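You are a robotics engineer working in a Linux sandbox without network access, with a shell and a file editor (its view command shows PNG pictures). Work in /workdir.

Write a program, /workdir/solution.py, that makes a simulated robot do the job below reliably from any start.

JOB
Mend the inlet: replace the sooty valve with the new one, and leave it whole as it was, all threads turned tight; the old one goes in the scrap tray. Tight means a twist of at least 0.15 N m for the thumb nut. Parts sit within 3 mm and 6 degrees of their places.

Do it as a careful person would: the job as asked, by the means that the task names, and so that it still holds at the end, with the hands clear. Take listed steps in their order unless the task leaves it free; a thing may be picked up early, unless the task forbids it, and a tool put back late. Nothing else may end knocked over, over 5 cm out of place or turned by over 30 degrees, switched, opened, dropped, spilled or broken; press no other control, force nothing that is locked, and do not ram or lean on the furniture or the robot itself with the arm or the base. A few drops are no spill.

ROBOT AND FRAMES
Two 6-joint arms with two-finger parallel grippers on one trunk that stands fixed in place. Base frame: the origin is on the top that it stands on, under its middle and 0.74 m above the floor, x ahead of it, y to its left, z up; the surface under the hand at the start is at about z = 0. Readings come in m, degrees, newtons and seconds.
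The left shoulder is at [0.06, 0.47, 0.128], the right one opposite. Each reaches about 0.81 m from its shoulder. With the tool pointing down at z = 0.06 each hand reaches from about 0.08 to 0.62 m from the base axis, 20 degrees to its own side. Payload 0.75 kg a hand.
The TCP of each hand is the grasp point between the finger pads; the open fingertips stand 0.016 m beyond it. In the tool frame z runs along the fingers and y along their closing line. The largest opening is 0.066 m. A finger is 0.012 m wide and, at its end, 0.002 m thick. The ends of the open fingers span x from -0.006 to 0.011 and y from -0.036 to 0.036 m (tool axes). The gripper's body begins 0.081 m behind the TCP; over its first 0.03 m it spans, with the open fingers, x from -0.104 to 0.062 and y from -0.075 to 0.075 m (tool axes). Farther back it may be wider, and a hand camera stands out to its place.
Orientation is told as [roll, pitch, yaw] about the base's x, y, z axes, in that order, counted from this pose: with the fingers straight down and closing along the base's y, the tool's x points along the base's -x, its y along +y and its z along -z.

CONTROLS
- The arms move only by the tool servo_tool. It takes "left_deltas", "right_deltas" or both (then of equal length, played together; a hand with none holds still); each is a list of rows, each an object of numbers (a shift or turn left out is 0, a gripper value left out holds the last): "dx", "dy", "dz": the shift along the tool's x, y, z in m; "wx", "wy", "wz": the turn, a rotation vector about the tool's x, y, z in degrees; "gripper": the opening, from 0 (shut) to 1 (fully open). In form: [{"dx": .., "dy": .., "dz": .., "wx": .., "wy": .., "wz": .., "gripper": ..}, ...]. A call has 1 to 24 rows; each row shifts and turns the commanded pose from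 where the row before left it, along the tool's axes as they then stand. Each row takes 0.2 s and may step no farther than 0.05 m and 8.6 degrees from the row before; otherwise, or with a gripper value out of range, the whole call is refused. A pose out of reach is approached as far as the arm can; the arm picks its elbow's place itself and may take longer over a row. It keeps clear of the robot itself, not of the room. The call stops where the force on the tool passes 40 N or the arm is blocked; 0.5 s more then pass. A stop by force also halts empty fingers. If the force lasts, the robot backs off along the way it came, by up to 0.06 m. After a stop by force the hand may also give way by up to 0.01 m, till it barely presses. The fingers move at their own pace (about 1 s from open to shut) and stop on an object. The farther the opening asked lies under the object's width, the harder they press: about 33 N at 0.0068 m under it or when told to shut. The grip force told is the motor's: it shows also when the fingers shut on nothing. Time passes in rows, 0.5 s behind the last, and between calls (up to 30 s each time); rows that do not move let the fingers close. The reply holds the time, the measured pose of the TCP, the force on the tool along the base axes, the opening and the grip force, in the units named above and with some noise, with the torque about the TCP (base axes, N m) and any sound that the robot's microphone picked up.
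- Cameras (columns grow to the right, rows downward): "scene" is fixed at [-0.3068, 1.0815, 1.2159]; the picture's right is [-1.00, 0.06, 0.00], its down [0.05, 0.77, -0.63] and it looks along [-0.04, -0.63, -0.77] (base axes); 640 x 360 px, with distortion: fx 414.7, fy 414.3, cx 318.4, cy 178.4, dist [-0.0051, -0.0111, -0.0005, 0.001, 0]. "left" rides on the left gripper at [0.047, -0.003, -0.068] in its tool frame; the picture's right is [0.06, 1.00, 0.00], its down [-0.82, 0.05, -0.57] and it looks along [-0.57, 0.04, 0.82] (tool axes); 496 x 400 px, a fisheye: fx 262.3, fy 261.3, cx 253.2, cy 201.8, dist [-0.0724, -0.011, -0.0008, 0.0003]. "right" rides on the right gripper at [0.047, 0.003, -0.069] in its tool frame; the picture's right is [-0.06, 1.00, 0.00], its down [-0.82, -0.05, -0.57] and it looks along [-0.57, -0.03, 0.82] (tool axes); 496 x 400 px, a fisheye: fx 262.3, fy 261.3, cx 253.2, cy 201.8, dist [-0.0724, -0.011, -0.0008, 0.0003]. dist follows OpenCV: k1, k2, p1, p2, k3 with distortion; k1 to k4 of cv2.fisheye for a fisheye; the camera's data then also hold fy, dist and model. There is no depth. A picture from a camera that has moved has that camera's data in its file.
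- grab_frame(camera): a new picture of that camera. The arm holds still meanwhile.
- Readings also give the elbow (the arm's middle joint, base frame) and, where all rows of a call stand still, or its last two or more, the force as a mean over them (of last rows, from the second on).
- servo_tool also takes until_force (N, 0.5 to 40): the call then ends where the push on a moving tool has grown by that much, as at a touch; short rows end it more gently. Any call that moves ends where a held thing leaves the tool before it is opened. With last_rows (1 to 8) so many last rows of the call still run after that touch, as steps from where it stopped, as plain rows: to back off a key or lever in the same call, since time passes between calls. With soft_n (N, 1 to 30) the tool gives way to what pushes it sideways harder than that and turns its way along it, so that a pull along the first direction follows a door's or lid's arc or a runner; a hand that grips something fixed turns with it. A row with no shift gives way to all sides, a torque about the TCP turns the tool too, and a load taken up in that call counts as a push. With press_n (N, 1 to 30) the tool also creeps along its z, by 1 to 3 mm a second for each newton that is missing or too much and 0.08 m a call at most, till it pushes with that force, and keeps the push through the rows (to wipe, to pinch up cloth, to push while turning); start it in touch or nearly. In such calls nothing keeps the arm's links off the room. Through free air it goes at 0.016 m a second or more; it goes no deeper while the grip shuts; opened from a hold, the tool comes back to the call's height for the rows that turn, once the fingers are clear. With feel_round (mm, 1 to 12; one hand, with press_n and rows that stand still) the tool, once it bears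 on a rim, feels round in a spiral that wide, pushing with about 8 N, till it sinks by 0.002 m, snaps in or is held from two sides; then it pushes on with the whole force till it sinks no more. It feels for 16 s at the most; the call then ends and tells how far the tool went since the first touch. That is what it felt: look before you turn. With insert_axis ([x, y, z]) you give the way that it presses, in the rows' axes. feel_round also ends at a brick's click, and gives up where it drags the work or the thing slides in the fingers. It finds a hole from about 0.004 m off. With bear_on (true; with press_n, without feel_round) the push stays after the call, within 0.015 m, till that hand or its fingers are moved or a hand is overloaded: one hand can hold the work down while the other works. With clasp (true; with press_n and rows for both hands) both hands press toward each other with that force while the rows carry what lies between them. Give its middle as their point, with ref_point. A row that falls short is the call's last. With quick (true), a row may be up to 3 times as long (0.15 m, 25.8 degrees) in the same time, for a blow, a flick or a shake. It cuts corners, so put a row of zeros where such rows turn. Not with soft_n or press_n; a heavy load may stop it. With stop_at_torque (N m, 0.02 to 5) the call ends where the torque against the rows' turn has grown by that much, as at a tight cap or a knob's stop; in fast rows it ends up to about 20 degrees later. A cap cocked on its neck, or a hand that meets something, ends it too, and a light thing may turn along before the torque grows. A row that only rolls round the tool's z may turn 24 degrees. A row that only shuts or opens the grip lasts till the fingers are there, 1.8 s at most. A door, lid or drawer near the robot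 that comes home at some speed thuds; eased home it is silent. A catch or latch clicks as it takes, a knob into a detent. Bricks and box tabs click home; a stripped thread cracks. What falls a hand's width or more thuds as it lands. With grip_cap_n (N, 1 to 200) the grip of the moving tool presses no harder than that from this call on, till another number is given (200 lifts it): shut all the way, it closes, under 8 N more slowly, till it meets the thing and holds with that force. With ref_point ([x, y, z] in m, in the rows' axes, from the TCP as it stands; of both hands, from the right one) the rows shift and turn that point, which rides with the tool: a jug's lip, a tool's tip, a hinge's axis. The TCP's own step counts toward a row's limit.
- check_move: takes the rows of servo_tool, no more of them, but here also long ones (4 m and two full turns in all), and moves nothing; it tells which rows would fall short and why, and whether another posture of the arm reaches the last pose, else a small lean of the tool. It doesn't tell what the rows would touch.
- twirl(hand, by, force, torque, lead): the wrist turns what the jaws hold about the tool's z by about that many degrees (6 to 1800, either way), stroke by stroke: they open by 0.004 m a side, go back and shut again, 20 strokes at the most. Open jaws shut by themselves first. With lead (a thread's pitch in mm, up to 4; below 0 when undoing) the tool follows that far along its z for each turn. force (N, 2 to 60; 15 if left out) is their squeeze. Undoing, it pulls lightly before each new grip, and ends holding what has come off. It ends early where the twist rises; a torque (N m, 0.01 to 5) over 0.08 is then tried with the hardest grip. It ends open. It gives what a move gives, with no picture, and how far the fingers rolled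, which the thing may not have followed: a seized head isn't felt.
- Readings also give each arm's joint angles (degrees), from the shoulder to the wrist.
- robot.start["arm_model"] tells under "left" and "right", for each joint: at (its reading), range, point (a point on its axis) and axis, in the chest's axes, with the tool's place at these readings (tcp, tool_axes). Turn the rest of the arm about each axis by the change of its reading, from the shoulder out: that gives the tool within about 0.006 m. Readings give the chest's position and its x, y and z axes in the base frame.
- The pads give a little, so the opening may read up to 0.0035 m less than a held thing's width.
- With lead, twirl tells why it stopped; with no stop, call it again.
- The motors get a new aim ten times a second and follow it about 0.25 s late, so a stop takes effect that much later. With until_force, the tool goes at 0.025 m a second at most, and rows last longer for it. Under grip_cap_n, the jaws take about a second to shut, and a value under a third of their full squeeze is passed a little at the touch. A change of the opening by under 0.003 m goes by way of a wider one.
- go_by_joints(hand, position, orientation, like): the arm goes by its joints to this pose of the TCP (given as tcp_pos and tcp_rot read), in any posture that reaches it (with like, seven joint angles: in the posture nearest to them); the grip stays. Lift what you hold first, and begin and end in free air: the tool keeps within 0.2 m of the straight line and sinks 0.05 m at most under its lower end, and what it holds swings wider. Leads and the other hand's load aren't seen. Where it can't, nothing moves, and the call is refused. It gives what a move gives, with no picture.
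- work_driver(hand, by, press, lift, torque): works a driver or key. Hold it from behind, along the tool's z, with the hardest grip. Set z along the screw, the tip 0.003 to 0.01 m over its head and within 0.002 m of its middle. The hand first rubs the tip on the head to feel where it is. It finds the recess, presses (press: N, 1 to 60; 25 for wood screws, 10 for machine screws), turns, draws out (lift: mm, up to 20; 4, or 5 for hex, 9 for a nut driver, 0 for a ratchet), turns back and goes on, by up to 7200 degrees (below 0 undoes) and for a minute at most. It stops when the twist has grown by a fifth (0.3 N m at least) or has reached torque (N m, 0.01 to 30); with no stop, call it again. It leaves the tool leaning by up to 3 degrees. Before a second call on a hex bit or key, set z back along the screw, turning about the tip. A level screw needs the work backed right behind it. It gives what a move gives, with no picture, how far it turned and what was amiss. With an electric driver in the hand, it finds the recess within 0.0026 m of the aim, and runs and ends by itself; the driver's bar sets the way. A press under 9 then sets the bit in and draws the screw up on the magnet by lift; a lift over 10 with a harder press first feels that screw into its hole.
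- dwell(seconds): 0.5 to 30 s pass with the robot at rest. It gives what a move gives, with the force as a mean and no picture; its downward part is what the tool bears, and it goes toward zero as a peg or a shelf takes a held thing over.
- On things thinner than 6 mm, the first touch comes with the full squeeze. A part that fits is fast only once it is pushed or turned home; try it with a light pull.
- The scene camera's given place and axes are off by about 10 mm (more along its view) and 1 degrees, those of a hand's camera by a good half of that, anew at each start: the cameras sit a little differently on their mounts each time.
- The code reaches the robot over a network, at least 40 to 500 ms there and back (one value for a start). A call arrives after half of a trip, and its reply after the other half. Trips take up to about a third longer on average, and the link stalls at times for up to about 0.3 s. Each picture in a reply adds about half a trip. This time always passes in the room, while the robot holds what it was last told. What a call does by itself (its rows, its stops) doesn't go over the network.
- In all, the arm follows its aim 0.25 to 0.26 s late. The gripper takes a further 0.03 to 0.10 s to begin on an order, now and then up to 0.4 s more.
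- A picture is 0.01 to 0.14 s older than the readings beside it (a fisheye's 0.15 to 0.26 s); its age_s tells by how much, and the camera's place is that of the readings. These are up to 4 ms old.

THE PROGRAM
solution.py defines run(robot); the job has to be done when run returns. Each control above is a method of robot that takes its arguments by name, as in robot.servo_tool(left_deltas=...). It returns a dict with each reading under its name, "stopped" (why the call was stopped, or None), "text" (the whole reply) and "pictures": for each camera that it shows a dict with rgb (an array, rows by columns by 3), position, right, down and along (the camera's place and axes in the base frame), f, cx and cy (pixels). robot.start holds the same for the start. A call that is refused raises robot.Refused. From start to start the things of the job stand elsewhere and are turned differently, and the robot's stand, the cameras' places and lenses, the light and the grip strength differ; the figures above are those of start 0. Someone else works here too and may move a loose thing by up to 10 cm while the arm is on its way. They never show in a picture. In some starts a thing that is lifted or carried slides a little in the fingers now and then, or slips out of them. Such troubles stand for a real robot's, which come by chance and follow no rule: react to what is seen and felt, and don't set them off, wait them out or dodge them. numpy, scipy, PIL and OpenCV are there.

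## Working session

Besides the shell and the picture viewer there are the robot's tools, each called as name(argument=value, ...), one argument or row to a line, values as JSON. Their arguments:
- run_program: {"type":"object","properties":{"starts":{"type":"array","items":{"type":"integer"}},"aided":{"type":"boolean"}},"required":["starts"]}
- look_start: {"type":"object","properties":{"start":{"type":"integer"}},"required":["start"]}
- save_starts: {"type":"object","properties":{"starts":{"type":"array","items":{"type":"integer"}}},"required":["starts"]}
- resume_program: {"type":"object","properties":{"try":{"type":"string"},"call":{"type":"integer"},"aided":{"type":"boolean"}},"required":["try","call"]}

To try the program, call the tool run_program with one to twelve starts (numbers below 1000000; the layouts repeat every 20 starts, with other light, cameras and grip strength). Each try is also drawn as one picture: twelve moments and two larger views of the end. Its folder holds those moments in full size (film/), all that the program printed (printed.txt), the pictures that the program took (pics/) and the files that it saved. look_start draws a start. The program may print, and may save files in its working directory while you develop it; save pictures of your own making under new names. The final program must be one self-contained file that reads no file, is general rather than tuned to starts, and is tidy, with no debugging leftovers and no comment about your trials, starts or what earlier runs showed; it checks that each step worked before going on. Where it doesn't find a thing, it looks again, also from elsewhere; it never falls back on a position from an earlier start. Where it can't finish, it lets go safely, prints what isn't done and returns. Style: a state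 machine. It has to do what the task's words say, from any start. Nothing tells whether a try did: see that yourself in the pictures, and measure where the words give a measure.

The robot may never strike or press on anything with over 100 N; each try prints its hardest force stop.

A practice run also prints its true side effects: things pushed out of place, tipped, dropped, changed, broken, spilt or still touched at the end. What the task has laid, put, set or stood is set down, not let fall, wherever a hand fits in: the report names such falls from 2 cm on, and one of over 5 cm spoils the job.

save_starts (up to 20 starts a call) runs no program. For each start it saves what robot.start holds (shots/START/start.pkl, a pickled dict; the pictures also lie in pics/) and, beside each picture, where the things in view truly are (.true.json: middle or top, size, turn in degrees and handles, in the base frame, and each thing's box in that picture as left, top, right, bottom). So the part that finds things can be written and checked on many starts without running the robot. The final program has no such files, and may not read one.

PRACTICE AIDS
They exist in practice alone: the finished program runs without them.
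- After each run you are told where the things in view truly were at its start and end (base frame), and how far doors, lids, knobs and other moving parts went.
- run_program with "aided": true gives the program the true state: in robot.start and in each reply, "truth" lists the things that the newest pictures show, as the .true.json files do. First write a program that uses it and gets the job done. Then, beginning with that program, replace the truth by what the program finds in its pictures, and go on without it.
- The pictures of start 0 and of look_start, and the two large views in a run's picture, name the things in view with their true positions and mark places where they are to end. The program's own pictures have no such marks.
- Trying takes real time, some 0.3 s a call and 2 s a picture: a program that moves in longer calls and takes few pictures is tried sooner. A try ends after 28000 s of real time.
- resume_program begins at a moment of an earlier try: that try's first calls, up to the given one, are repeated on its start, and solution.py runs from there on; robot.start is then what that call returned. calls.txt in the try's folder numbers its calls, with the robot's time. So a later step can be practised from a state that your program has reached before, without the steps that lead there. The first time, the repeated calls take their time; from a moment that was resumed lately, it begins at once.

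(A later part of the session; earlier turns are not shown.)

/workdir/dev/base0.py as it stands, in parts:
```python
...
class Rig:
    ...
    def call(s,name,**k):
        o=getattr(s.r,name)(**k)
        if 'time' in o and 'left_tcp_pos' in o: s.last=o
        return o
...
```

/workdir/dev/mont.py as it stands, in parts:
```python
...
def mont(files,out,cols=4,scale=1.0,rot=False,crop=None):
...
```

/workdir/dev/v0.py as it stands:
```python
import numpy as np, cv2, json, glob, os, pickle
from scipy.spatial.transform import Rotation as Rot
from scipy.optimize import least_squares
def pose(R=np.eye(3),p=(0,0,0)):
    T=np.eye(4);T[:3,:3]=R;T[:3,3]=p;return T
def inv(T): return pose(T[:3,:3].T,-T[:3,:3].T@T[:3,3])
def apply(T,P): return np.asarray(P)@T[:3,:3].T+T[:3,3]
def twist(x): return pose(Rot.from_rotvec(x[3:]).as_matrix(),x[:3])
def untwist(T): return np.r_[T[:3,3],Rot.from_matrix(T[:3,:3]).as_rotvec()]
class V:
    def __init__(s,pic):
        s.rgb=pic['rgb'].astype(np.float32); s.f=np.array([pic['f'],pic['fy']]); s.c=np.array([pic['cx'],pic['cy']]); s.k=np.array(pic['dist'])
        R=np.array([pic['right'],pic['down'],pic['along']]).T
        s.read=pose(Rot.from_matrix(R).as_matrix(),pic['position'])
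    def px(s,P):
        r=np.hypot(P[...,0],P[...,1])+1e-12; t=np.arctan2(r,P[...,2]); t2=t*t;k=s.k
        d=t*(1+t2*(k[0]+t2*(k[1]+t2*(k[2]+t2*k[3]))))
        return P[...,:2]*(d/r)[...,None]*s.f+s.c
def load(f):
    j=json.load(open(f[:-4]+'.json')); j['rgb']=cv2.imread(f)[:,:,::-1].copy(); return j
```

```bash
cd /workdir
cat > dev/v1.py <<'EOF'
from v0 import *
def rounded(hx,hy,r,step):
    """outline pts and normals of a rounded box"""
    P=[];N=[]
    for k,(sx,sy) in enumerate([(1,1),(-1,1),(-1,-1),(1,-1)]):
        c=np.array([sx*(hx-r),sy*(hy-r)]); a0=k*np.pi/2
        n=int(round(r*np.pi/2/step))
        for a in a0+(np.arange(n)+.5)/max(n,1)*np.pi/2:
            d=np.array([np.cos(a),np.sin(a)]);P.append(c+r*d);N.append(d)
        d=np.array([np.cos(a0+np.pi/2),np.sin(a0+np.pi/2)]);t=np.array([-d[1],d[0]])
        L=2*((hx if k%2==0 else hy)-r); n=int(round(L/step))
        for u in (np.arange(n)+.5)/max(n,1)*L: P.append(c+r*d+u*t);N.append(d)
    return np.array(P),np.array(N)
def silhouette(out,z0,z1,eye):
    P,N=out
    side=((eye[:2]-P)*N).sum(1)>0
    res=[]
    for z,seen,sg in ((z1,eye[2]>z1,1),(z0,eye[2]<z0,-1)):
        m=side!=seen
        res.append((np.c_[P[m],np.full(m.sum(),z)],np.c_[-N[m,1],N[m,0],np.zeros(m.sum())],np.c_[N[m],np.full(m.sum(),sg)]))
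    return [np.vstack(x) for x in zip(*res)]
def flat(out,z,sign=1):
    P,N=out; n=len(P)
    return np.c_[P,np.full(n,z)],np.c_[-N[:,1],N[:,0],np.zeros(n)],np.c_[N*sign,np.zeros(n)]
def polygon(C,step):
    P=[];N=[]
    for a,b in zip(C,np.roll(C,-1,0)):
        L=np.linalg.norm(b-a);n=int(round(L/step));t=(b-a)/L
        for u in (np.arange(n)+1)/(n+1): P.append(a+u*(b-a));N.append([t[1],-t[0]])
    return np.array(P),np.array(N)
def chroma(c):
    s=c.sum(-1)+15
    return c[...,0]/s,c[...,1]/s,c[...,2]/s,s-15
def blue(c): r,g,b,s=chroma(c); return (b-r>.12)&(b-g>.04)
def wood(c): r,g,b,s=chroma(c); return (r-b>.07)&(r-g<.13)&(s>90)
def red(c): r,g,b,s=chroma(c); return (r-g>.17)
def brass(c): r,g,b,s=chroma(c); return (r-b>.17)&(r-g<.17)
def grey(c): r,g,b,s=chroma(c); return (abs(r-b)<.09)&(s>180)
def anyc(c): return np.ones(c.shape[:-1],bool)
def sample(v,uv):
    return cv2.remap(v.rgb,uv[...,0].astype(np.float32),uv[...,1].astype(np.float32),cv2.INTER_LINEAR)
def find_edges(v,T,E,w,fin,fout,reach,gap=2.5,least=6):
    P,D,O=E
    Pc=apply(T,P);R=T[:3,:3]
    u=v.px(Pc);t=v.px(Pc+1e-4*D@R.T)-u;t/=np.linalg.norm(t,axis=1,keepdims=True)+1e-12
    n=np.c_[t[:,1],-t[:,0]]
    nn=np.cross(D@R.T,Pc); nn*=np.sign((nn*(O@R.T)).sum(1))[:,None]; nn/=np.linalg.norm(nn,axis=1,keepdims=True)
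    n*=np.sign(((v.px(Pc+1e-4*nn)-u)*n).sum(1))[:,None]
    g=int(gap*2); s=np.arange(-2*reach-g,2*reach+g+1)*.5
    line=u[:,None]+s[None,:,None]*n[:,None]
    c=sum(sample(v,line+k*t[:,None]) for k in(-1,0,1))/3
    f=c@w
    i=np.arange(g,len(s)-g)
    d=f[:,i-2]+f[:,i-1]-f[:,i+1]-f[:,i+2]
    ok=fin(c[:,i-g])&fout(c[:,i+g])
    pk=np.zeros_like(ok);pk[:,1:-1]=(d[:,1:-1]>=d[:,:-2])&(d[:,1:-1]>=d[:,2:])
    sc=np.where(ok&pk&(d>2*least),d*np.exp(-.5*(s[i]/reach)**2),0)
    j=sc.argmax(1);a=np.arange(len(P));good=sc[a,j]>0
    good&=(u>3).all(1)&(u[:,0]<492)&(u[:,1]<396)&(np.hypot(*(u-v.c).T)<250)
    j=np.clip(j,1,len(i)-2)
    y0,y1,y2=d[a,j-1],d[a,j],d[a,j+1]
    off=s[i][j]+.5*np.clip(.5*(y0-y2)/np.minimum(y0-2*y1+y2,-1e-6),-1,1)
    return P[good],(u+off[:,None]*n)[good],n[good]
def solve(v,T,P,U,N,T0,W0,sig,its=4):
    for _ in range(its):
        Pc=apply(T,P);u=v.px(Pc)
        G=np.stack([((v.px(Pc+1e-5*e)-u)*N).sum(1)/1e-5 for e in np.eye(3)],1)@T[:3,:3]
        J=np.c_[G,np.cross(P,G)]
        r=((U-u)*N).sum(1)
        w=1/(1+(r/sig)**2)**2/sig**2
        A=J.T@(w[:,None]*J)
        x=np.linalg.solve(A+W0,J.T@(w*r)-W0@untwist(inv(T0)@T))
        T=T@twist(x)
    return T,A,r
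def housing_edges(eye,G):
    E=[(silhouette(rounded(.062,.07,.002,.004),.012,G['pz'],eye),np.array([-1.,0,.3]),blue,wood),
       (flat(polygon(np.array([[G['t0'],0],[G['t1'],-G['ty']],[G['t1'],G['ty']]]),.004),G['pz']),np.array([1.,0,0]),red,blue)]
    for s in(-1,1):
        o=rounded(G['nr'],G['nr'],G['nr'],.002); o=(o[0]+[0,s*.038],o[1])
        E.append((silhouette(o,G['nz'],.153,eye),np.array([.7,0,-1.]),brass,lambda c:~brass(c)&~wood(c)))
        o=rounded(G['hr'],G['hr'],G['hr'],.0012); o=(o[0]+[0,s*.038],o[1])
        E.append((flat(o,.153),np.array([-.6,-.4,0]),anyc,brass))
    return E
G0=dict(pz=.021,t0=-.06,t1=-.042,ty=.016,nr=.0108,nz=.141,hr=.003)
def fit(v,T,G=G0,use=None,sched=((20,8),(10,4),(5,2),(3,1),(3,.6))):
    T0=T;W0=np.diag(1/np.array([.02]*3+[.1]*3)**2)
    for reach,sig in sched:
        eye=inv(T)[:3,3]
        Es=housing_edges(eye,G)
        F=[find_edges(v,T,*e,reach) for k,e in enumerate(Es) if (use is None or k in use) and (reach<=5 or k in(0,1,2,4))]
        P,U,N=[np.vstack(x) for x in zip(*F)]
        T,A,r=solve(v,T,P,U,N,T0,W0,sig)
    return T,A,r,F
def draw(v,T,F,s=2):
    im=cv2.resize(v.rgb[:,:,::-1].astype(np.uint8),None,fx=s,fy=s,interpolation=cv2.INTER_CUBIC)
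    for P,U,N in F:
        u=v.px(apply(T,P))
        for a,b,n in zip(u,U,N):
            e=abs((b-a)@n)
            cv2.circle(im,tuple(((a+.5)*s-.5).round().astype(int)),1,(0,255,0) if e<.6 else (0,0,255),-1)
    return im
EOF
cat > dev/t1.py <<'EOF'
import sys; sys.path.insert(0,'dev')
from v1 import *
from mont import mont
log=pickle.load(open('runs/003_start0/log.pkl','rb'))
H=pose(p=(.26,-.08,0)); ims=[]; out=[]
for i,l in enumerate(log):
    v=V(l['pic']); T=inv(v.read)@H
    T,A,r,F=fit(v,T)
    T2=fit(v,T,use=(0,1),sched=((3,1),(3,.6)))[0]
    C=H@inv(T)
    d=untwist(inv(T)@T2); 
    dp=(apply(inv(T)@T2,[0,0,.13])-[0,0,.13])*1e3
    out.append(dict(C=C,read=v.read,cmd=l['cmd'],o=l['o'],A=A))
    if i%3==0: print(i,((C-v.read)[:3,3]*1e3).round(1),np.degrees(Rot.from_matrix(C[:3,:3]@v.read[:3,:3].T).as_rotvec()).round(2),len(r),np.median(abs(r)).round(2),'plateonly',dp.round(1))
    if i in(0,60,75,80): ims.append(draw(v,T,F))
mont(ims,'tmp/m.png',2,crop=(150,0,850,560))
pickle.dump(out,open('tmp/cal3.pkl','wb'))
EOF
python3 dev/t1.py
```

```text
0 [-14.6 -10.6   6.3] [-2.13 -3.   -0.68] 81 0.15 plateonly [-5.4 -0.7  0.8]
3 [-3.1 -3.2  4.6] [-1.83 -0.47 -0.41] 106 0.23 plateonly [0.6 0.  1.9]
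6 [-2.9 -3.   4.6] [-1.85 -0.44 -0.43] 102 0.18 plateonly [1.1 0.  1.9]
9 [-3.4 -3.4  4.6] [-1.78 -0.48 -0.45] 103 0.2 plateonly [ 0.1 -5.2  1.4]
12 [-3.3 -3.4  4.5] [-1.76 -0.48 -0.42] 105 0.18 plateonly [ 0.5 -2.5  1.7]
15 [-2.7 -2.7  4.4] [-1.97 -0.39 -0.47] 111 0.27 plateonly [0.4 0.8 1.7]
18 [-3.5 -3.   4.8] [-1.82 -0.55 -0.43] 110 0.2 plateonly [ 0.4 -0.7  2. ]
21 [-3.3 -2.8  4.7] [-1.87 -0.51 -0.47] 108 0.24 plateonly [0.5 1.  2.2]
24 [-1.2 -0.4  3. ] [-2.52 -0.03 -0.5 ] 93 0.11 plateonly [-0.5  0.5  0.3]
27 [-3.2 -3.   4.6] [-1.86 -0.46 -0.38] 110 0.18 plateonly [ 0.3 -0.9  1.8]
30 [-3.2 -3.   4.6] [-1.81 -0.47 -0.36] 108 0.2 plateonly [-0.2 -0.6  2.2]
33 [-3.3 -3.   4.6] [-1.82 -0.5  -0.44] 107 0.21 plateonly [0.1 0.2 1.9]
36 [-3.6 -2.9  4.6] [-1.94 -0.54 -0.51] 106 0.19 plateonly [-0.9 -0.3  2.2]
39 [-3.1 -3.1  4.6] [-1.86 -0.47 -0.38] 107 0.23 plateonly [-0.1 -0.5  2. ]
42 [-3.1 -3.5  4.4] [-1.86 -0.39 -0.33] 115 0.2 plateonly [-0.5  0.1  2.3]
45 [-3.3 -3.3  4.7] [-1.8  -0.51 -0.35] 111 0.21 plateonly [-0.5 -0.3  2.4]
48 [-2.9 -3.2  5.1] [-1.84 -0.42 -0.4 ] 105 0.2 plateonly [-1.8 -2.3  2.4]
51 [-2.8 -2.7  4.4] [-1.87 -0.39 -0.45] 108 0.2 plateonly [-0.6 -0.5  2. ]
54 [-2.9 -2.8  4.5] [-1.99 -0.43 -0.56] 109 0.22 plateonly [-1.2 -0.9  2.1]
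57 [-3.  -2.9  4.5] [-1.87 -0.48 -0.44] 107 0.22 plateonly [-0.3 -0.5  1.8]
60 [ 4.3 -9.   6.8] [-1.93 -0.37 -0.34] 158 0.19 plateonly [-0.2  0.1  0.7]
63 [-3.2 -3.1  4.6] [-1.85 -0.52 -0.38] 108 0.21 plateonly [-0.6 -0.4  2.2]
66 [3.2 4.3 2.4] [-1.91 -0.28 -0.21] 122 0.25 plateonly [ 0.1 -0.7  0.4]
69 [ 2.6 -7.9  8.4] [-1.84 -0.49 -0.43] 154 0.18 plateonly [-2.8  1.3  0.6]
72 [-1.  -7.   6.8] [-1.79 -0.77 -0.49] 141 0.22 plateonly [2.4 1.8 1.8]
75 [-2.9 -3.3  4.5] [-1.86 -0.59 -0.67] 116 0.21 plateonly [ 0.9 -0.6  1.8]
78 [-2.5 -0.4  2.9] [-1.78 -0.31 -0.56] 136 0.23 plateonly [ 1.8 -0.2  1.6]
81 [ 4.3 -9.1  6.4] [-1.78 -0.42 -0.41] 155 0.21 plateonly [ 2.  -0.6  1.3]
84 [ 3.6 -7.9  7.5] [-1.77 -0.64 -0.62] 158 0.18 plateonly [-0.   0.8  0.6]
87 [0.1 1.  3.7] [-1.88 -0.32 -0.54] 143 0.22 plateonly [ 2.8 -0.6  0.7]
```

View /workdir/tmp/m.png

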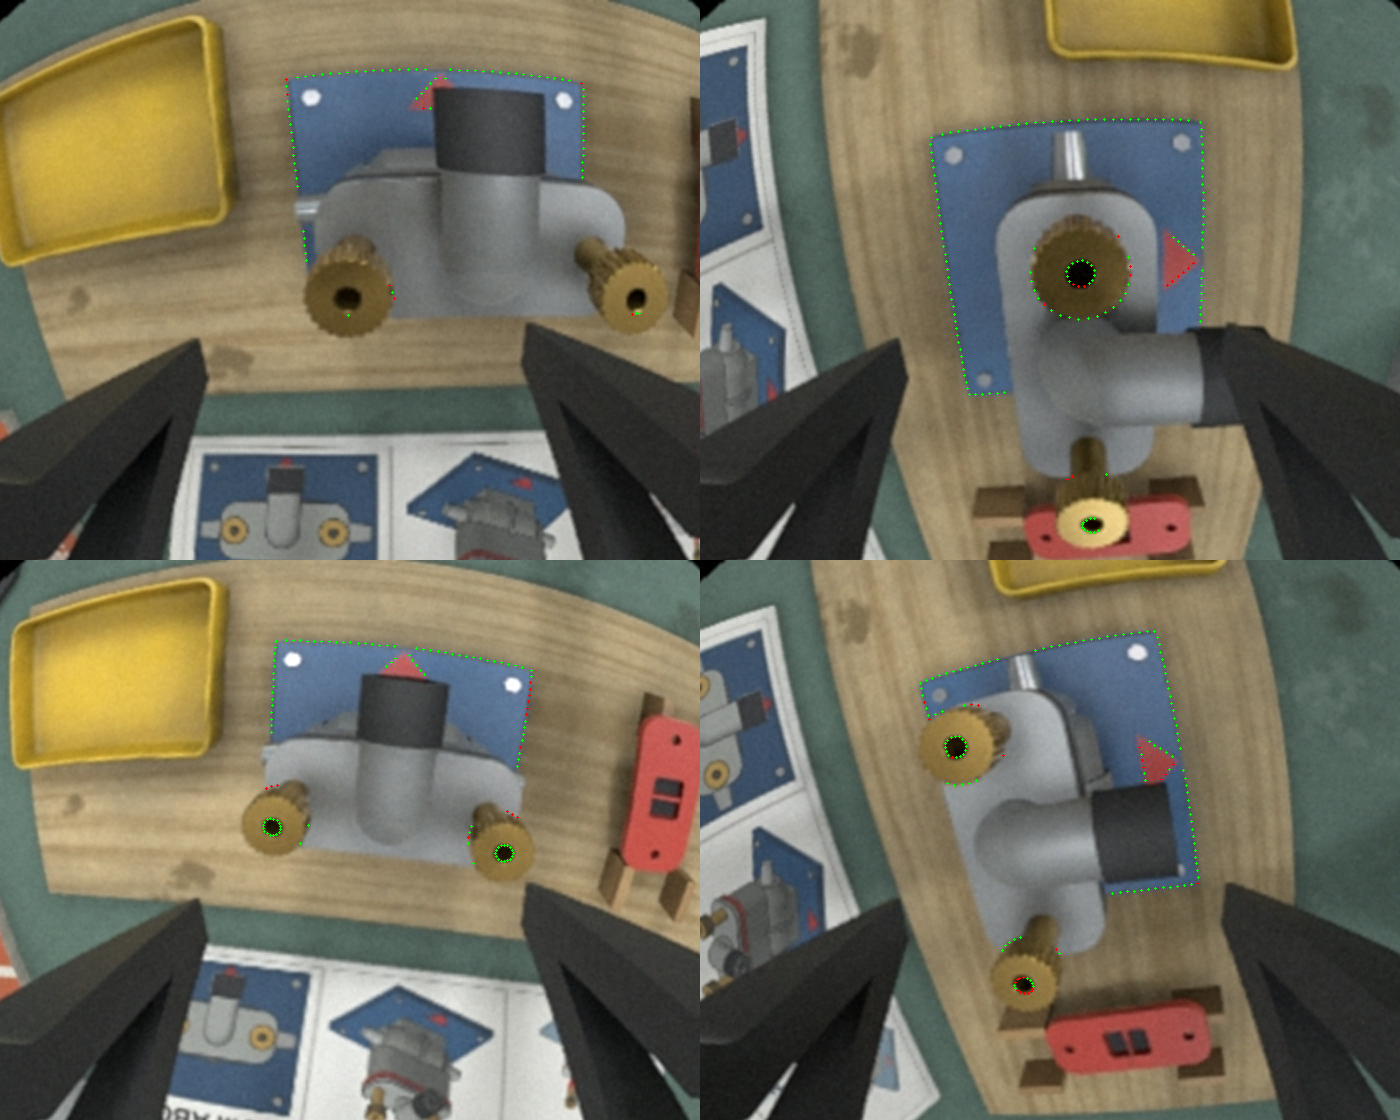

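```bash
cd /workdir; cat > dev/kin.py <<'EOF'
from v0 import *
R0=np.diag([-1.,1,-1])
def rmat(rpy): return Rot.from_euler('xyz',rpy,degrees=True).as_matrix()@R0
IDX=[0,1,3,4,5,6]
class Kin:
    def __init__(s,start,h):
        m=start['arm_model'][h]
        s.q0=np.radians(m['at'])[IDX]; s.ax=np.array(m['axis'])[IDX]; s.ax/=np.linalg.norm(s.ax,axis=1,keepdims=True)
        s.pt=np.array(m['point'])[IDX]+start['chest position']
        s.T0=pose(Rot.from_matrix(np.array(m['tool_axes']).T).as_matrix(),np.array(m['tcp'])+start['chest position'])
    def fk(s,q):
        T=np.eye(4);A=[];P=[]
        for a,p,d in zip(s.ax,s.pt,q-s.q0):
            A.append(T[:3,:3]@a);P.append(apply(T,p))
            R=Rot.from_rotvec(a*d).as_matrix();T=T@pose(R,p-R@p)
        T=T@s.T0;A=np.array(A);P=np.array(P)
        return T,np.vstack([np.cross(A,T[:3,3]-P).T,A.T]),P
def wdiff(A,B): return np.r_[A[:3,3]-B[:3,3],Rot.from_matrix(A[:3,:3]@B[:3,:3].T).as_rotvec()]
def wadd(T,x): return pose(Rot.from_rotvec(x[3:]).as_matrix()@T[:3,:3],T[:3,3]+x[:3])
EOF
cat > dev/t2.py <<'EOF'
import sys; sys.path.insert(0,'dev')
from kin import *
np.set_printoptions(linewidth=200,suppress=True)
st=pickle.load(open('shots/0/start.pkl','rb'));K=Kin(st,'right')
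D=pickle.load(open('tmp/cal3.pkl','rb'))
for i,d in enumerate(D):
    o=d['o'];d['q']=np.radians(o['right_joint angles'])[IDX];d['T']=pose(rmat(o['right_tcp_rot']),o['right_tcp_pos'])
    T,J,P=K.fk(d['q']);d['J']=J;d['fkerr']=wdiff(T,d['T']);d['M']=inv(d['T'])@d['read']
    e=np.linalg.solve(J,wdiff(d['T'],pose(d['cmd'][1],d['cmd'][0])))
    d['e']=e
    if i>0 and (i<40 and i%2==0 or i>68): print(i,np.degrees(d['q']-D[i-1]['q']).round(1),np.degrees(e).round(2))
print('fkerr',np.abs([d['fkerr'] for d in D]).max(0).round(4))
M0=D[3]['M'];print(M0.round(4),np.std([untwist(inv(M0)@d['M']) for d in D],0).round(5))
def res(x):
    o=[]
    for d in D[1:]:
        C=wadd(d['T'],d['J']@x[:6]+np.r_[x[12:15],0,0,0])@d['M']@twist(x[6:12])
        e=untwist(inv(pose(p=(.26,-.08,.15)))@d['C']@inv(C)@pose(p=(.26,-.08,.15)))
        o.append(e/np.array([.0004]*3+[.002]*3))
    return np.r_[np.ravel(o),x[:6]/.03,x[6:9]/.005,x[9:12]/.01,x[12:15]/.003]
r=least_squares(res,np.zeros(15),x_scale=1e-3,loss='cauchy')
print(np.degrees(r.x[:6]).round(2),(r.x[6:9]*1e3).round(1),np.degrees(r.x[9:12]).round(2),(r.x[12:]*1e3).round(1))
E=r.fun[:-15].reshape(-1,6)*np.array([.4]*3+[.115]*3)
print(np.median(abs(E),0).round(2));print(E[55::2].round(2))
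EOF
python3 dev/t2.py
```

```text
2 [0. 0. 0. 0. 0. 0.] [ 0.02  0.14 -0.16 -0.09  0.2   0.13]
4 [ 0.   0.   0.   0.  -0.1  0. ] [ 0.15 -0.02  0.06 -0.14 -0.    0.26]
6 [-0.1  0.   0.   0.   0.  -0.2] [ 0.26 -0.19  0.23 -0.09 -0.09  0.27]
8 [-0.3  0.1 -0.2  0.   0.  -0.2] [ 0.27 -0.13  0.26 -0.14 -0.09  0.37]
10 [0. 0. 0. 0. 0. 0.] [ 0.02  0.09 -0.05 -0.14 -0.    0.13]
12 [0.1 0.  0.  0.  0.  0.1] [-0.05  0.23 -0.27 -0.14  0.08 -0.04]
14 [ 0.6  0.   0.5  0.  -0.1  0.6] [-0.02  0.9  -0.4  -0.15  0.22 -0.01]
16 [ 0.   0.  -0.1  0.   0.   0. ] [ 0.2   0.2   0.45 -0.15 -0.16  0.21]
18 [0. 0. 0. 0. 0. 0.] [ 0.07 -0.15  0.51 -0.18 -0.24  0.08]
20 [ 0.   0.3 -0.6  0.   0.2  0. ] [-0.13 -0.37  0.45 -0.18 -0.17 -0.12]
22 [0. 0. 0. 0. 0. 0.] [ 0.01  0.01 -0.11 -0.18  0.01  0.02]
24 [0.  0.  0.2 0.  0.  0. ] [ 0.15  0.41 -0.45 -0.18  0.17  0.16]
26 [-0.3 -0.5  1.3  0.  -0.4 -0.3] [ 0.19  1.2  -0.49 -0.16  0.23  0.2 ]
28 [ 0.   0.  -0.1  0.   0.1  0. ] [ 0.04  0.29  0.4  -0.24 -0.25  0.06]
30 [ 0.   0.  -0.3  0.   0.2  0. ] [ 0.01  0.28  0.27 -0.19 -0.2   0.02]
32 [ 0.   0.  -0.4 -0.1  0.3  0. ] [ 0.04  0.37  0.29 -0.24 -0.22  0.05]
34 [0. 0. 0. 0. 0. 0.] [ 0.02  0.3  -0.05 -0.19  0.11  0.03]
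36 [ 0.   0.   0.1  0.  -0.1  0. ] [ 0.    0.3  -0.43 -0.14  0.39  0.01]
38 [ 0.  0.  1.  0. -1.  0.] [ 0.07  0.21 -0.37 -0.18  0.29  0.08]
69 [  3.2  -2.6   4.4 -10.8   1.5 -75.9] [ 0.03  1.15 -0.43  0.01  0.4   0.11]
70 [ -5.1  -1.8  -2.8  16.   -7.1 103.7] [ 0.01  1.08 -0.47 -0.22  0.37  0.08]
71 [ -2.1   3.5  -7.6  -8.8  20.3 -67.5] [ 0.03  0.03  0.01  0.01 -0.01  0.11]
72 [  9.6  -1.    9.   -3.  -11.2  -2.3] [ 0.19  1.09 -0.48 -0.04  0.42  0.1 ]
73 [-11.7  -1.1  -7.1  16.1   4.6 -11.1] [ 0.03  0.74  0.54 -0.2  -0.41  0.09]
74 [  3.4  -2.5  10.9  -8.3 -13.9  43. ] [-0.04  1.02 -0.21 -0.02 -0.03 -0.09]
75 [  6.2   9.4 -22.   -3.3  18.3   4.8] [ 0.02 -0.2   0.44  0.09 -0.36  0.06]
76 [ -7.4 -15.1  27.1   7.5 -23.8 -44.6] [ 0.18  0.91 -0.3  -0.21  0.21  0.56]
77 [  6.9  13.6 -23.2   1.   25.   76.2] [-0.06 -0.26  0.44 -0.34 -0.17 -0.29]
78 [  2.  -15.1  24.2 -15.5 -19.8   2.8] [-0.15  0.84 -0.28  0.28 -0.01 -0.44]
79 [ -5.   -0.6   2.9   9.   -5.  -79.9] [ 0.25 -0.28  0.11 -0.19 -0.08  0.23]
80 [  9.2  13.6 -20.   -8.   13.9 -21.2] [-0.02 -0.05  0.12 -0.14  0.09  0.02]
81 [ -5.1   2.5  -5.3   6.2   3.4 -13.2] [ 0.11  0.11 -0.11 -0.25  0.33  0.2 ]
82 [-8.  -3.2  3.3  1.7 -1.  16.8] [ 0.13  1.15 -0.36 -0.17  0.27 -0.08]
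83 [  2.5  -7.9  12.    8.  -14.7   7.6] [-0.05  1.1  -0.41 -0.38  0.46 -0.01]
84 [ -0.9  24.8 -31.3  -5.2  29.7 -24.9] [-0.11  0.11 -0.18  0.15  0.17  0.3 ]
85 [  8.8 -19.2  21.4  -3.3 -20.2  94. ] [ 0.05  1.08 -0.29 -0.03  0.2  -0.12]
86 [ -7.5   5.2  -2.6   2.6   0.4 -91. ] [ 0.17 -0.13  0.28 -0.07  0.07  0.2 ]
87 [  5.5   1.   -4.3   1.4  15.8 115.6] [ 0.04  0.12  0.01 -0.36  0.07  0.03]
88 [ -8.6   2.6  -6.9   0.9   4.6 -13.9] [-0.04 -0.18  0.29 -0.27 -0.09  0.51]
fkerr [0.0008 0.0007 0.0006 0.0025 0.0018 0.0017]
[[-0.0601 -0.8162 -0.5746  0.0479]
 [ 0.9982 -0.0485 -0.0355  0.0033]
 [ 0.0011 -0.5757  0.8176 -0.0685]
 [ 0.      0.      0.      1.    ]] [0.00028 0.00037 0.00028 0.0006  0.00053 0.00051]
[ 0.26  0.17  0.14 -1.29  1.16  0.67] [-1.2 -1.4 -9.6] [-0.02 -0.    0.1 ] [ 3.9 -0.   0. ]
[0.11 0.1  0.17 0.04 0.05 0.04]
[[ -0.05  -0.14   0.23   0.03  -0.03  -0.02]
 [  0.36  -0.12  -1.19  -0.07   0.25   0.04]
 [  0.11   0.05  -0.12  -0.05   0.02   0.07]
 [  0.02   0.02  -0.07  -0.02   0.1    0.1 ]
 [  0.16  -0.01   0.12  -0.23   0.09  -0.04]
 [ -0.18   0.19  -0.81   0.01   0.22   0.19]
 [  0.21   0.12  -0.14   0.     0.05  -0.02]
 [  0.04  -0.1   -0.28  -0.13   0.2   -0.07]
 [ -0.14  -0.21   0.06  -0.05  -0.06   0.01]
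 [ -0.13   0.24   0.12  -0.01  -0.01   0.03]
 [ -0.05  -0.12   0.17  -0.19   0.07  -0.1 ]
 [  0.03   0.04  -0.58  -0.11   0.34  -0.01]
 [  0.49  -0.37  -0.81  -0.     0.1    0.15]
 [-11.51   5.69  -3.01  -2.31  -4.75  -0.16]
 [  0.15   0.06  -0.44   0.23  -0.21  -0.06]
 [ -0.36   0.46  -0.24  -0.07  -0.04   0.02]
 [ -0.37  -0.39  -1.16   0.02   0.21   0.16]]
```

```bash
cd /workdir
cat dev/base0.py > solution.py; cat >> solution.py <<'EOF'
def run(robot):
    g=Rig(robot); log=[]
    tr=[t for t in robot.start['truth'] if t['name']=='inlet housing'][0]['centre']
    def step(h,p,R,still=0,pic=True,**k):
        p=np.array(p,float)
        rows=g.rows(h,p,R,**k)+[{}]*still
        o=g.call('servo_tool',**{h+'_deltas':rows}); g.cmd[h]=(p,R)
        rec=dict(h=h,cmd=(p,R),o={k:v for k,v in o.items() if k not in('pictures','truth')})
        if pic: rec['pic']=robot.grab_frame(camera=h)['pictures'][h]
        log.append(rec)
    h='right'; c=np.array([0.3,-0.08,0.2]); R=rmat([0,-20,0])
    for w in [1,.75,.5,.25,0,.5,1]:
        step(h,c,R,grip=w,still=6); print(w,g.last['right_grip_width'],g.last['right_grasp_force'])
    step(h,[0.25,-0.35,0.25],rmat([0,0,0]),pic=False)
    h='left'; c=np.array([0.3,0.03,0.2])
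    for w in [1,.75,.5,.25,0]:
        step(h,c,R,grip=w,still=6); print(w,g.last['left_grip_width'],g.last['left_grasp_force'])
    o=robot.check_move(left_deltas=[dict(dx=0.25,dz=0.1),dict(dy=-0.3)]); print({k:v for k,v in o.items() if k not in ('truth','pictures')})
    o=robot.check_move(left_deltas=[dict(dx=0.01)]); print({k:v for k,v in o.items() if k not in ('truth','pictures')})
    pickle.dump(log,open('log.pkl','wb'))
EOF
```

```text
(no output)
```

run_program(
  starts=[0],
  aided=true,
)

```text
start 0: the program ran to its end; ended at 32 s after 27 calls; force stops 0; side effects: none; picture: runs/004_start0/film.png
truly, at the start (base frame, m): new valve middle [0.248, 0.078, 0.03], turned -173.0 degrees; inlet manifold middle [0.245, -0.08, 0.13], turned -90.0 degrees; thumb nut middle [0.26, -0.042, 0.135], turned -90.0 degrees; thumb nut middle [0.26, -0.118, 0.135], turned -90.0 degrees; sooty valve middle [0.26, -0.08, 0.094], turned -90.0 degrees; scrap tray top [0.21, -0.255, 0.016], turned -90.0 degrees; scrap tray middle [0.21, -0.255, 0.027], turned -90.0 degrees; inlet housing middle [0.26, -0.08, 0.07], turned -90.0 degrees; reed valve board middle [0.26, -0.08, 0.021], turned -90.0 degrees; reed valve leaflet middle [0.517, -0.046, 0.133], turned -91.0 degrees; workshop manual middle [0.505, -0.48, 0.009], turned -84.0 degrees
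truly, at the end (base frame, m): new valve middle [0.248, 0.078, 0.03], turned -173.0 degrees; inlet manifold middle [0.245, -0.08, 0.13], turned -90.0 degrees; thumb nut middle [0.26, -0.042, 0.135], turned -90.0 degrees; thumb nut middle [0.26, -0.118, 0.135], turned -90.0 degrees; sooty valve middle [0.26, -0.08, 0.094], turned -90.0 degrees; scrap tray top [0.21, -0.255, 0.016], turned -90.0 degrees; inlet housing middle [0.26, -0.08, 0.07], turned -90.0 degrees; reed valve board middle [0.26, -0.08, 0.021], turned -90.0 degrees; reed valve leaflet middle [0.517, -0.046, 0.133], turned -91.0 degrees; scrap tray middle [0.21, -0.255, 0.027], turned -90.0 degrees; workshop manual middle [0.505, -0.48, 0.009], turned -84.0 degrees
1 0.0661 0.0
0.75 0.0502 0.0
0.5 0.0331 0.0
0.25 0.0171 0.2
0 0.0 25.6
0.5 0.0331 0.1
1 0.0661 0.0
1 0.0661 0.0
0.75 0.0502 0.0
0.5 0.0331 0.1
0.25 0.0171 0.0
0 0.0 26.3
{'stopped': None, 'text': "left hand would fall short: row 1, 2 (row 1: the arm would meet the robot's body; short by 0.018 m and 0.0 degrees; no clear posture reaches the last pose from here)", 'left hand would fall short': "row 1, 2 (row 1: the arm would meet the robot's body; short by 0.018 m and 0.0 degrees; no clear posture reaches the last pose from here)"}
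{'stopped': None, 'text': 'every row is in reach', 'every row is in reach': ''}
```

```bash
cd /workdir; python3 - <<'EOF'
import sys; sys.path.insert(0,'dev')
from mont import *
import pickle
log=pickle.load(open(glob.glob('runs/004*')[0]+'/log.pkl','rb'))
ims=[]
for i in (0,2,4,10):
    im=log[i]['pic']['rgb'][:,:,::-1].astype(np.float32)/255
    ims.append((np.clip(im*1.6,0,1)**.6*255).astype(np.uint8))
mont(ims,'tmp/m.png',2,2,crop=(0,130,496,400))
EOF
```

```text
(no output)
```

View /workdir/tmp/m.png

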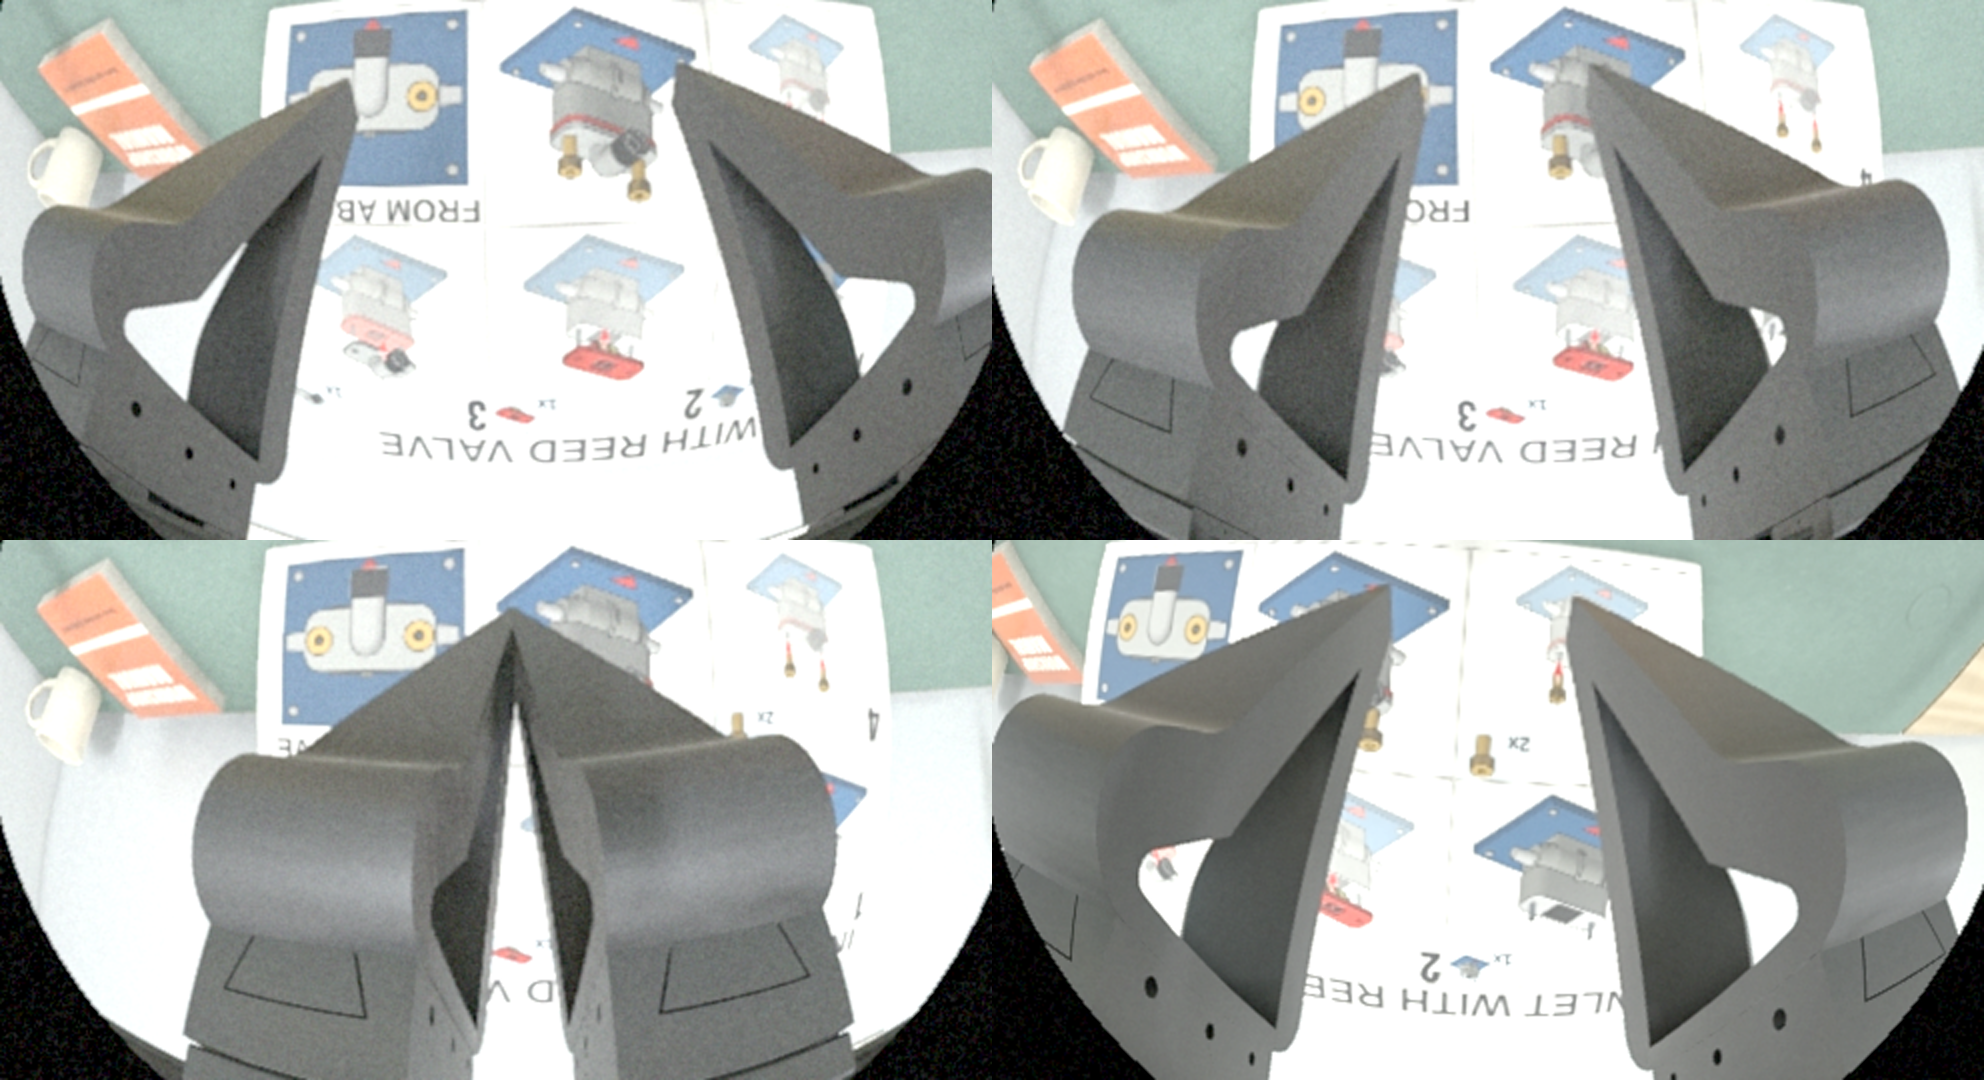

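```bash
cd /workdir; cat > dev/ba1.py <<'EOF'
import sys; sys.path.insert(0,'dev')
from kin import *
np.set_printoptions(linewidth=200,suppress=True)
log=pickle.load(open(glob.glob('runs/004*')[0]+'/log.pkl','rb'))
def z(X,Y,ox,oy): return ((X-ox+.5)/2-.5,130+(Y-oy+.5)/2-.5)
obs=[(0,0,0,-1,dict(A=(350,78),B=(357,115),C=(321,153),D=(258,460),h1=(136,409),h2=(189,453),h3=(232,484),E=(198,299),F=(283,465),K=(190,222),L=(97,232),M=(110,350),O=(150,200))),
(0,0,0,1,dict(A=(679,62),B=(672,100),C=(707,139),D=(792,448),h1=(907,386),h2=(856,435),h3=(815,468),E=(843,277),F=(768,455),K=(846,194))),
(2,992,0,-1,dict(A=(1421,73),B=(1426,112),C=(1401,152),D=(1347,482),h1=(1241,447),h2=(1290,485),h3=(1326,510),E=(1305,315),F=(1367,487),K=(1292,228),M=(1213,385),s1=(1171,433),s2=(1090,398),s3=(1171,377))),
(2,992,0,1,dict(A=(1590,64),B=(1586,104),C=(1613,143),D=(1684,473),h1=(1779,434),h2=(1736,474),h3=(1704,499),E=(1716,299),F=(1665,480),K=(1722,210),M=(1808,368),s1=(1852,416),s2=(1934,376),s3=(1849,360))),
(4,0,540,-1,dict(A=(512,608),h1=(432,1015),E=(467,860),M=(412,950),s1=(365,1017),s2=(225,987),s3=(355,954),F=(478,1045))),
(4,0,540,1,dict(A=(512,608),h1=(598,1012),E=(562,857),M=(618,945),s1=(660,1013),s2=(803,975),s3=(674,949),F=(566,1042))),
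(10,992,540,-1,dict(A=(1388,585),B=(1390,625),C=(1360,670),D=(1277,1028),h1=(1151,986),h2=(1209,1031),h3=(1251,1058),E=(1230,836),K=(1222,735),F=(1298,1035),s1=(1070,959))),
(10,992,540,1,dict(A=(1574,597),B=(1567,637),C=(1595,680),D=(1650,1046),h1=(1779,1019),h2=(1717,1057),E=(1712,862),K=(1724,758),F=(1628,1053),s1=(1865,999)))]
names='A B C D E F K M h1 h2 h3 s1 s2 s3'.split()
def given(l):
    h=l['h'];o=l['o'];return inv(pose(rmat(o[h+'_tcp_rot']),o[h+'_tcp_pos']))@V(l['pic']).read
M={h:given(log[i]) for h,i in(('right',0),('left',8))}
cal=np.r_[-.0012,-.0014,-.0096,0,0,0]
def res(x):
    P=dict(zip(names,x[12:].reshape(-1,3)));o=[]
    for i,ox,oy,sg,pts in obs:
        l=log[i];h=l['h'];v=V(l['pic']);w=l['o'][h+'_grip_width']
        T=inv(M[h]@twist(x[:6] if h=='right' else x[6:12]))
        for n,uv in pts.items():
            if n in P: p=P[n];o+=list(v.px(apply(T,np.array([p[0],sg*(p[1]+w/2),p[2]])))-z(*uv,ox,oy))
    d=untwist(M['right']@twist(x[:6])@inv(M['right']@twist(cal)))
    return np.r_[o,d[3:5]/.002,(P['A'][0]+P['B'][0])/.001,(P['A'][2]-.016)/.001]
x0=np.r_[cal,np.zeros(6),np.tile([0,0,-.01],len(names))]
r=least_squares(res,x0,x_scale=1e-3,loss='soft_l1')
print(r.fun.std(),abs(r.fun).max())
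for k in(0,6): print((r.x[k:k+3]*1e3).round(1),np.degrees(r.x[k+3:k+6]).round(2))
for n,p in zip(names,r.x[12:].reshape(-1,3)): print(n,(p*1e3).round(1))
print(M['right'].round(4),M['left'].round(4))
for s in range(0,20,3):
    st=pickle.load(open(f'shots/{s}/start.pkl','rb'))
    for h in('left','right'):
        p=st['pictures'][h];G=given(dict(h=h,o=st,pic=p));print(s,h,(G[:3,3]*1e3).round(1),G[:3,2].round(3),G[:3,0].round(3),p['f'],p['cx'],p['cy'],p['dist'],p['rgb'].shape)
EOF
python3 dev/ba1.py
```

```text
0.8747398861475478 4.528692106643405
[-2.1  1.6 -5.4] [-0.    0.26 -0.51]
[3.1 2.8 2.4] [ 0.14  0.37 -0.12]
A [ 4.2  0.  16. ]
B [-4.2 -0.2 15.6]
C [-2.4  2.  -1.2]
D [-20.8   6.9 -55. ]
E [  8.    4.7 -44.4]
F [-28.6   6.3 -53.7]
K [ 13.1   6.8 -36.3]
M [ 15.3   7.5 -58.4]
h1 [  9.3   6.6 -61.9]
h2 [ -4.4   7.8 -61.4]
h3 [-16.4   7.8 -61.3]
s1 [ 16.2   9.8 -64.7]
s2 [ 16.8  20.8 -64.8]
s3 [ 16.9  11.  -59.8]
[[-0.0603 -0.8167 -0.5738  0.0478]
 [ 0.9982 -0.0492 -0.0349  0.0033]
 [ 0.0002 -0.5749  0.8182 -0.069 ]
 [ 0.      0.      0.      1.    ]] [[ 0.0592 -0.8174 -0.573   0.0466]
 [ 0.9982  0.049   0.0333 -0.0031]
 [ 0.0009 -0.574   0.8189 -0.0693]
 [ 0.      0.      0.      1.    ]]
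0 left [ 46.9  -3.2 -69.2] [-0.574  0.035  0.818] [ 0.06   0.998 -0.   ] 262.3 253.2 201.8 [-0.0724 -0.011  -0.0008  0.0003] (400, 496, 3)
0 right [ 48.    3.3 -68.7] [-0.574 -0.034  0.818] [-0.06   0.998 -0.   ] 262.3 253.2 201.8 [-0.0724 -0.011  -0.0008  0.0003] (400, 496, 3)
3 left [ 47.4  -3.3 -69.3] [-0.576  0.034  0.817] [0.06  0.998 0.001] 262.3 253.2 201.8 [-0.0724 -0.011  -0.0008  0.0003] (400, 496, 3)
3 right [ 47.1   3.6 -68.7] [-0.575 -0.033  0.817] [-0.059  0.998 -0.   ] 262.3 253.2 201.8 [-0.0724 -0.011  -0.0008  0.0003] (400, 496, 3)
6 left [ 47.1  -2.3 -69.4] [-0.574  0.034  0.818] [ 0.059  0.998 -0.   ] 262.3 253.2 201.8 [-0.0724 -0.011  -0.0008  0.0003] (400, 496, 3)
6 right [ 46.4   2.4 -68.5] [-0.574 -0.035  0.818] [-0.059  0.998  0.001] 262.3 253.2 201.8 [-0.0724 -0.011  -0.0008  0.0003] (400, 496, 3)
9 left [ 46.7  -2.7 -69.2] [-0.574  0.034  0.818] [ 0.058  0.998 -0.001] 262.3 253.2 201.8 [-0.0724 -0.011  -0.0008  0.0003] (400, 496, 3)
9 right [ 46.7   2.8 -67.5] [-0.573 -0.034  0.819] [-0.06   0.998 -0.   ] 262.3 253.2 201.8 [-0.0724 -0.011  -0.0008  0.0003] (400, 496, 3)
12 left [ 47.5  -2.9 -69.1] [-0.574  0.035  0.818] [0.061 0.998 0.   ] 262.3 253.2 201.8 [-0.0724 -0.011  -0.0008  0.0003] (400, 496, 3)
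12 right [ 46.3   2.7 -69. ] [-0.574 -0.034  0.818] [-0.058  0.998  0.001] 262.3 253.2 201.8 [-0.0724 -0.011  -0.0008  0.0003] (400, 496, 3)
15 left [ 47.5  -3.  -69.4] [-0.574  0.036  0.818] [ 0.06   0.998 -0.002] 262.3 253.2 201.8 [-0.0724 -0.011  -0.0008  0.0003] (400, 496, 3)
15 right [ 46.3   3.1 -68.6] [-0.574 -0.033  0.819] [-0.059  0.998 -0.002] 262.3 253.2 201.8 [-0.0724 -0.011  -0.0008  0.0003] (400, 496, 3)
18 left [ 47.2  -2.4 -69.4] [-0.574  0.034  0.818] [0.06  0.998 0.001] 262.3 253.2 201.8 [-0.0724 -0.011  -0.0008  0.0003] (400, 496, 3)
18 right [ 46.5   2.5 -68.7] [-0.576 -0.035  0.817] [-0.061  0.998  0.   ] 262.3 253.2 201.8 [-0.0724 -0.011  -0.0008  0.0003] (400, 496, 3)
```

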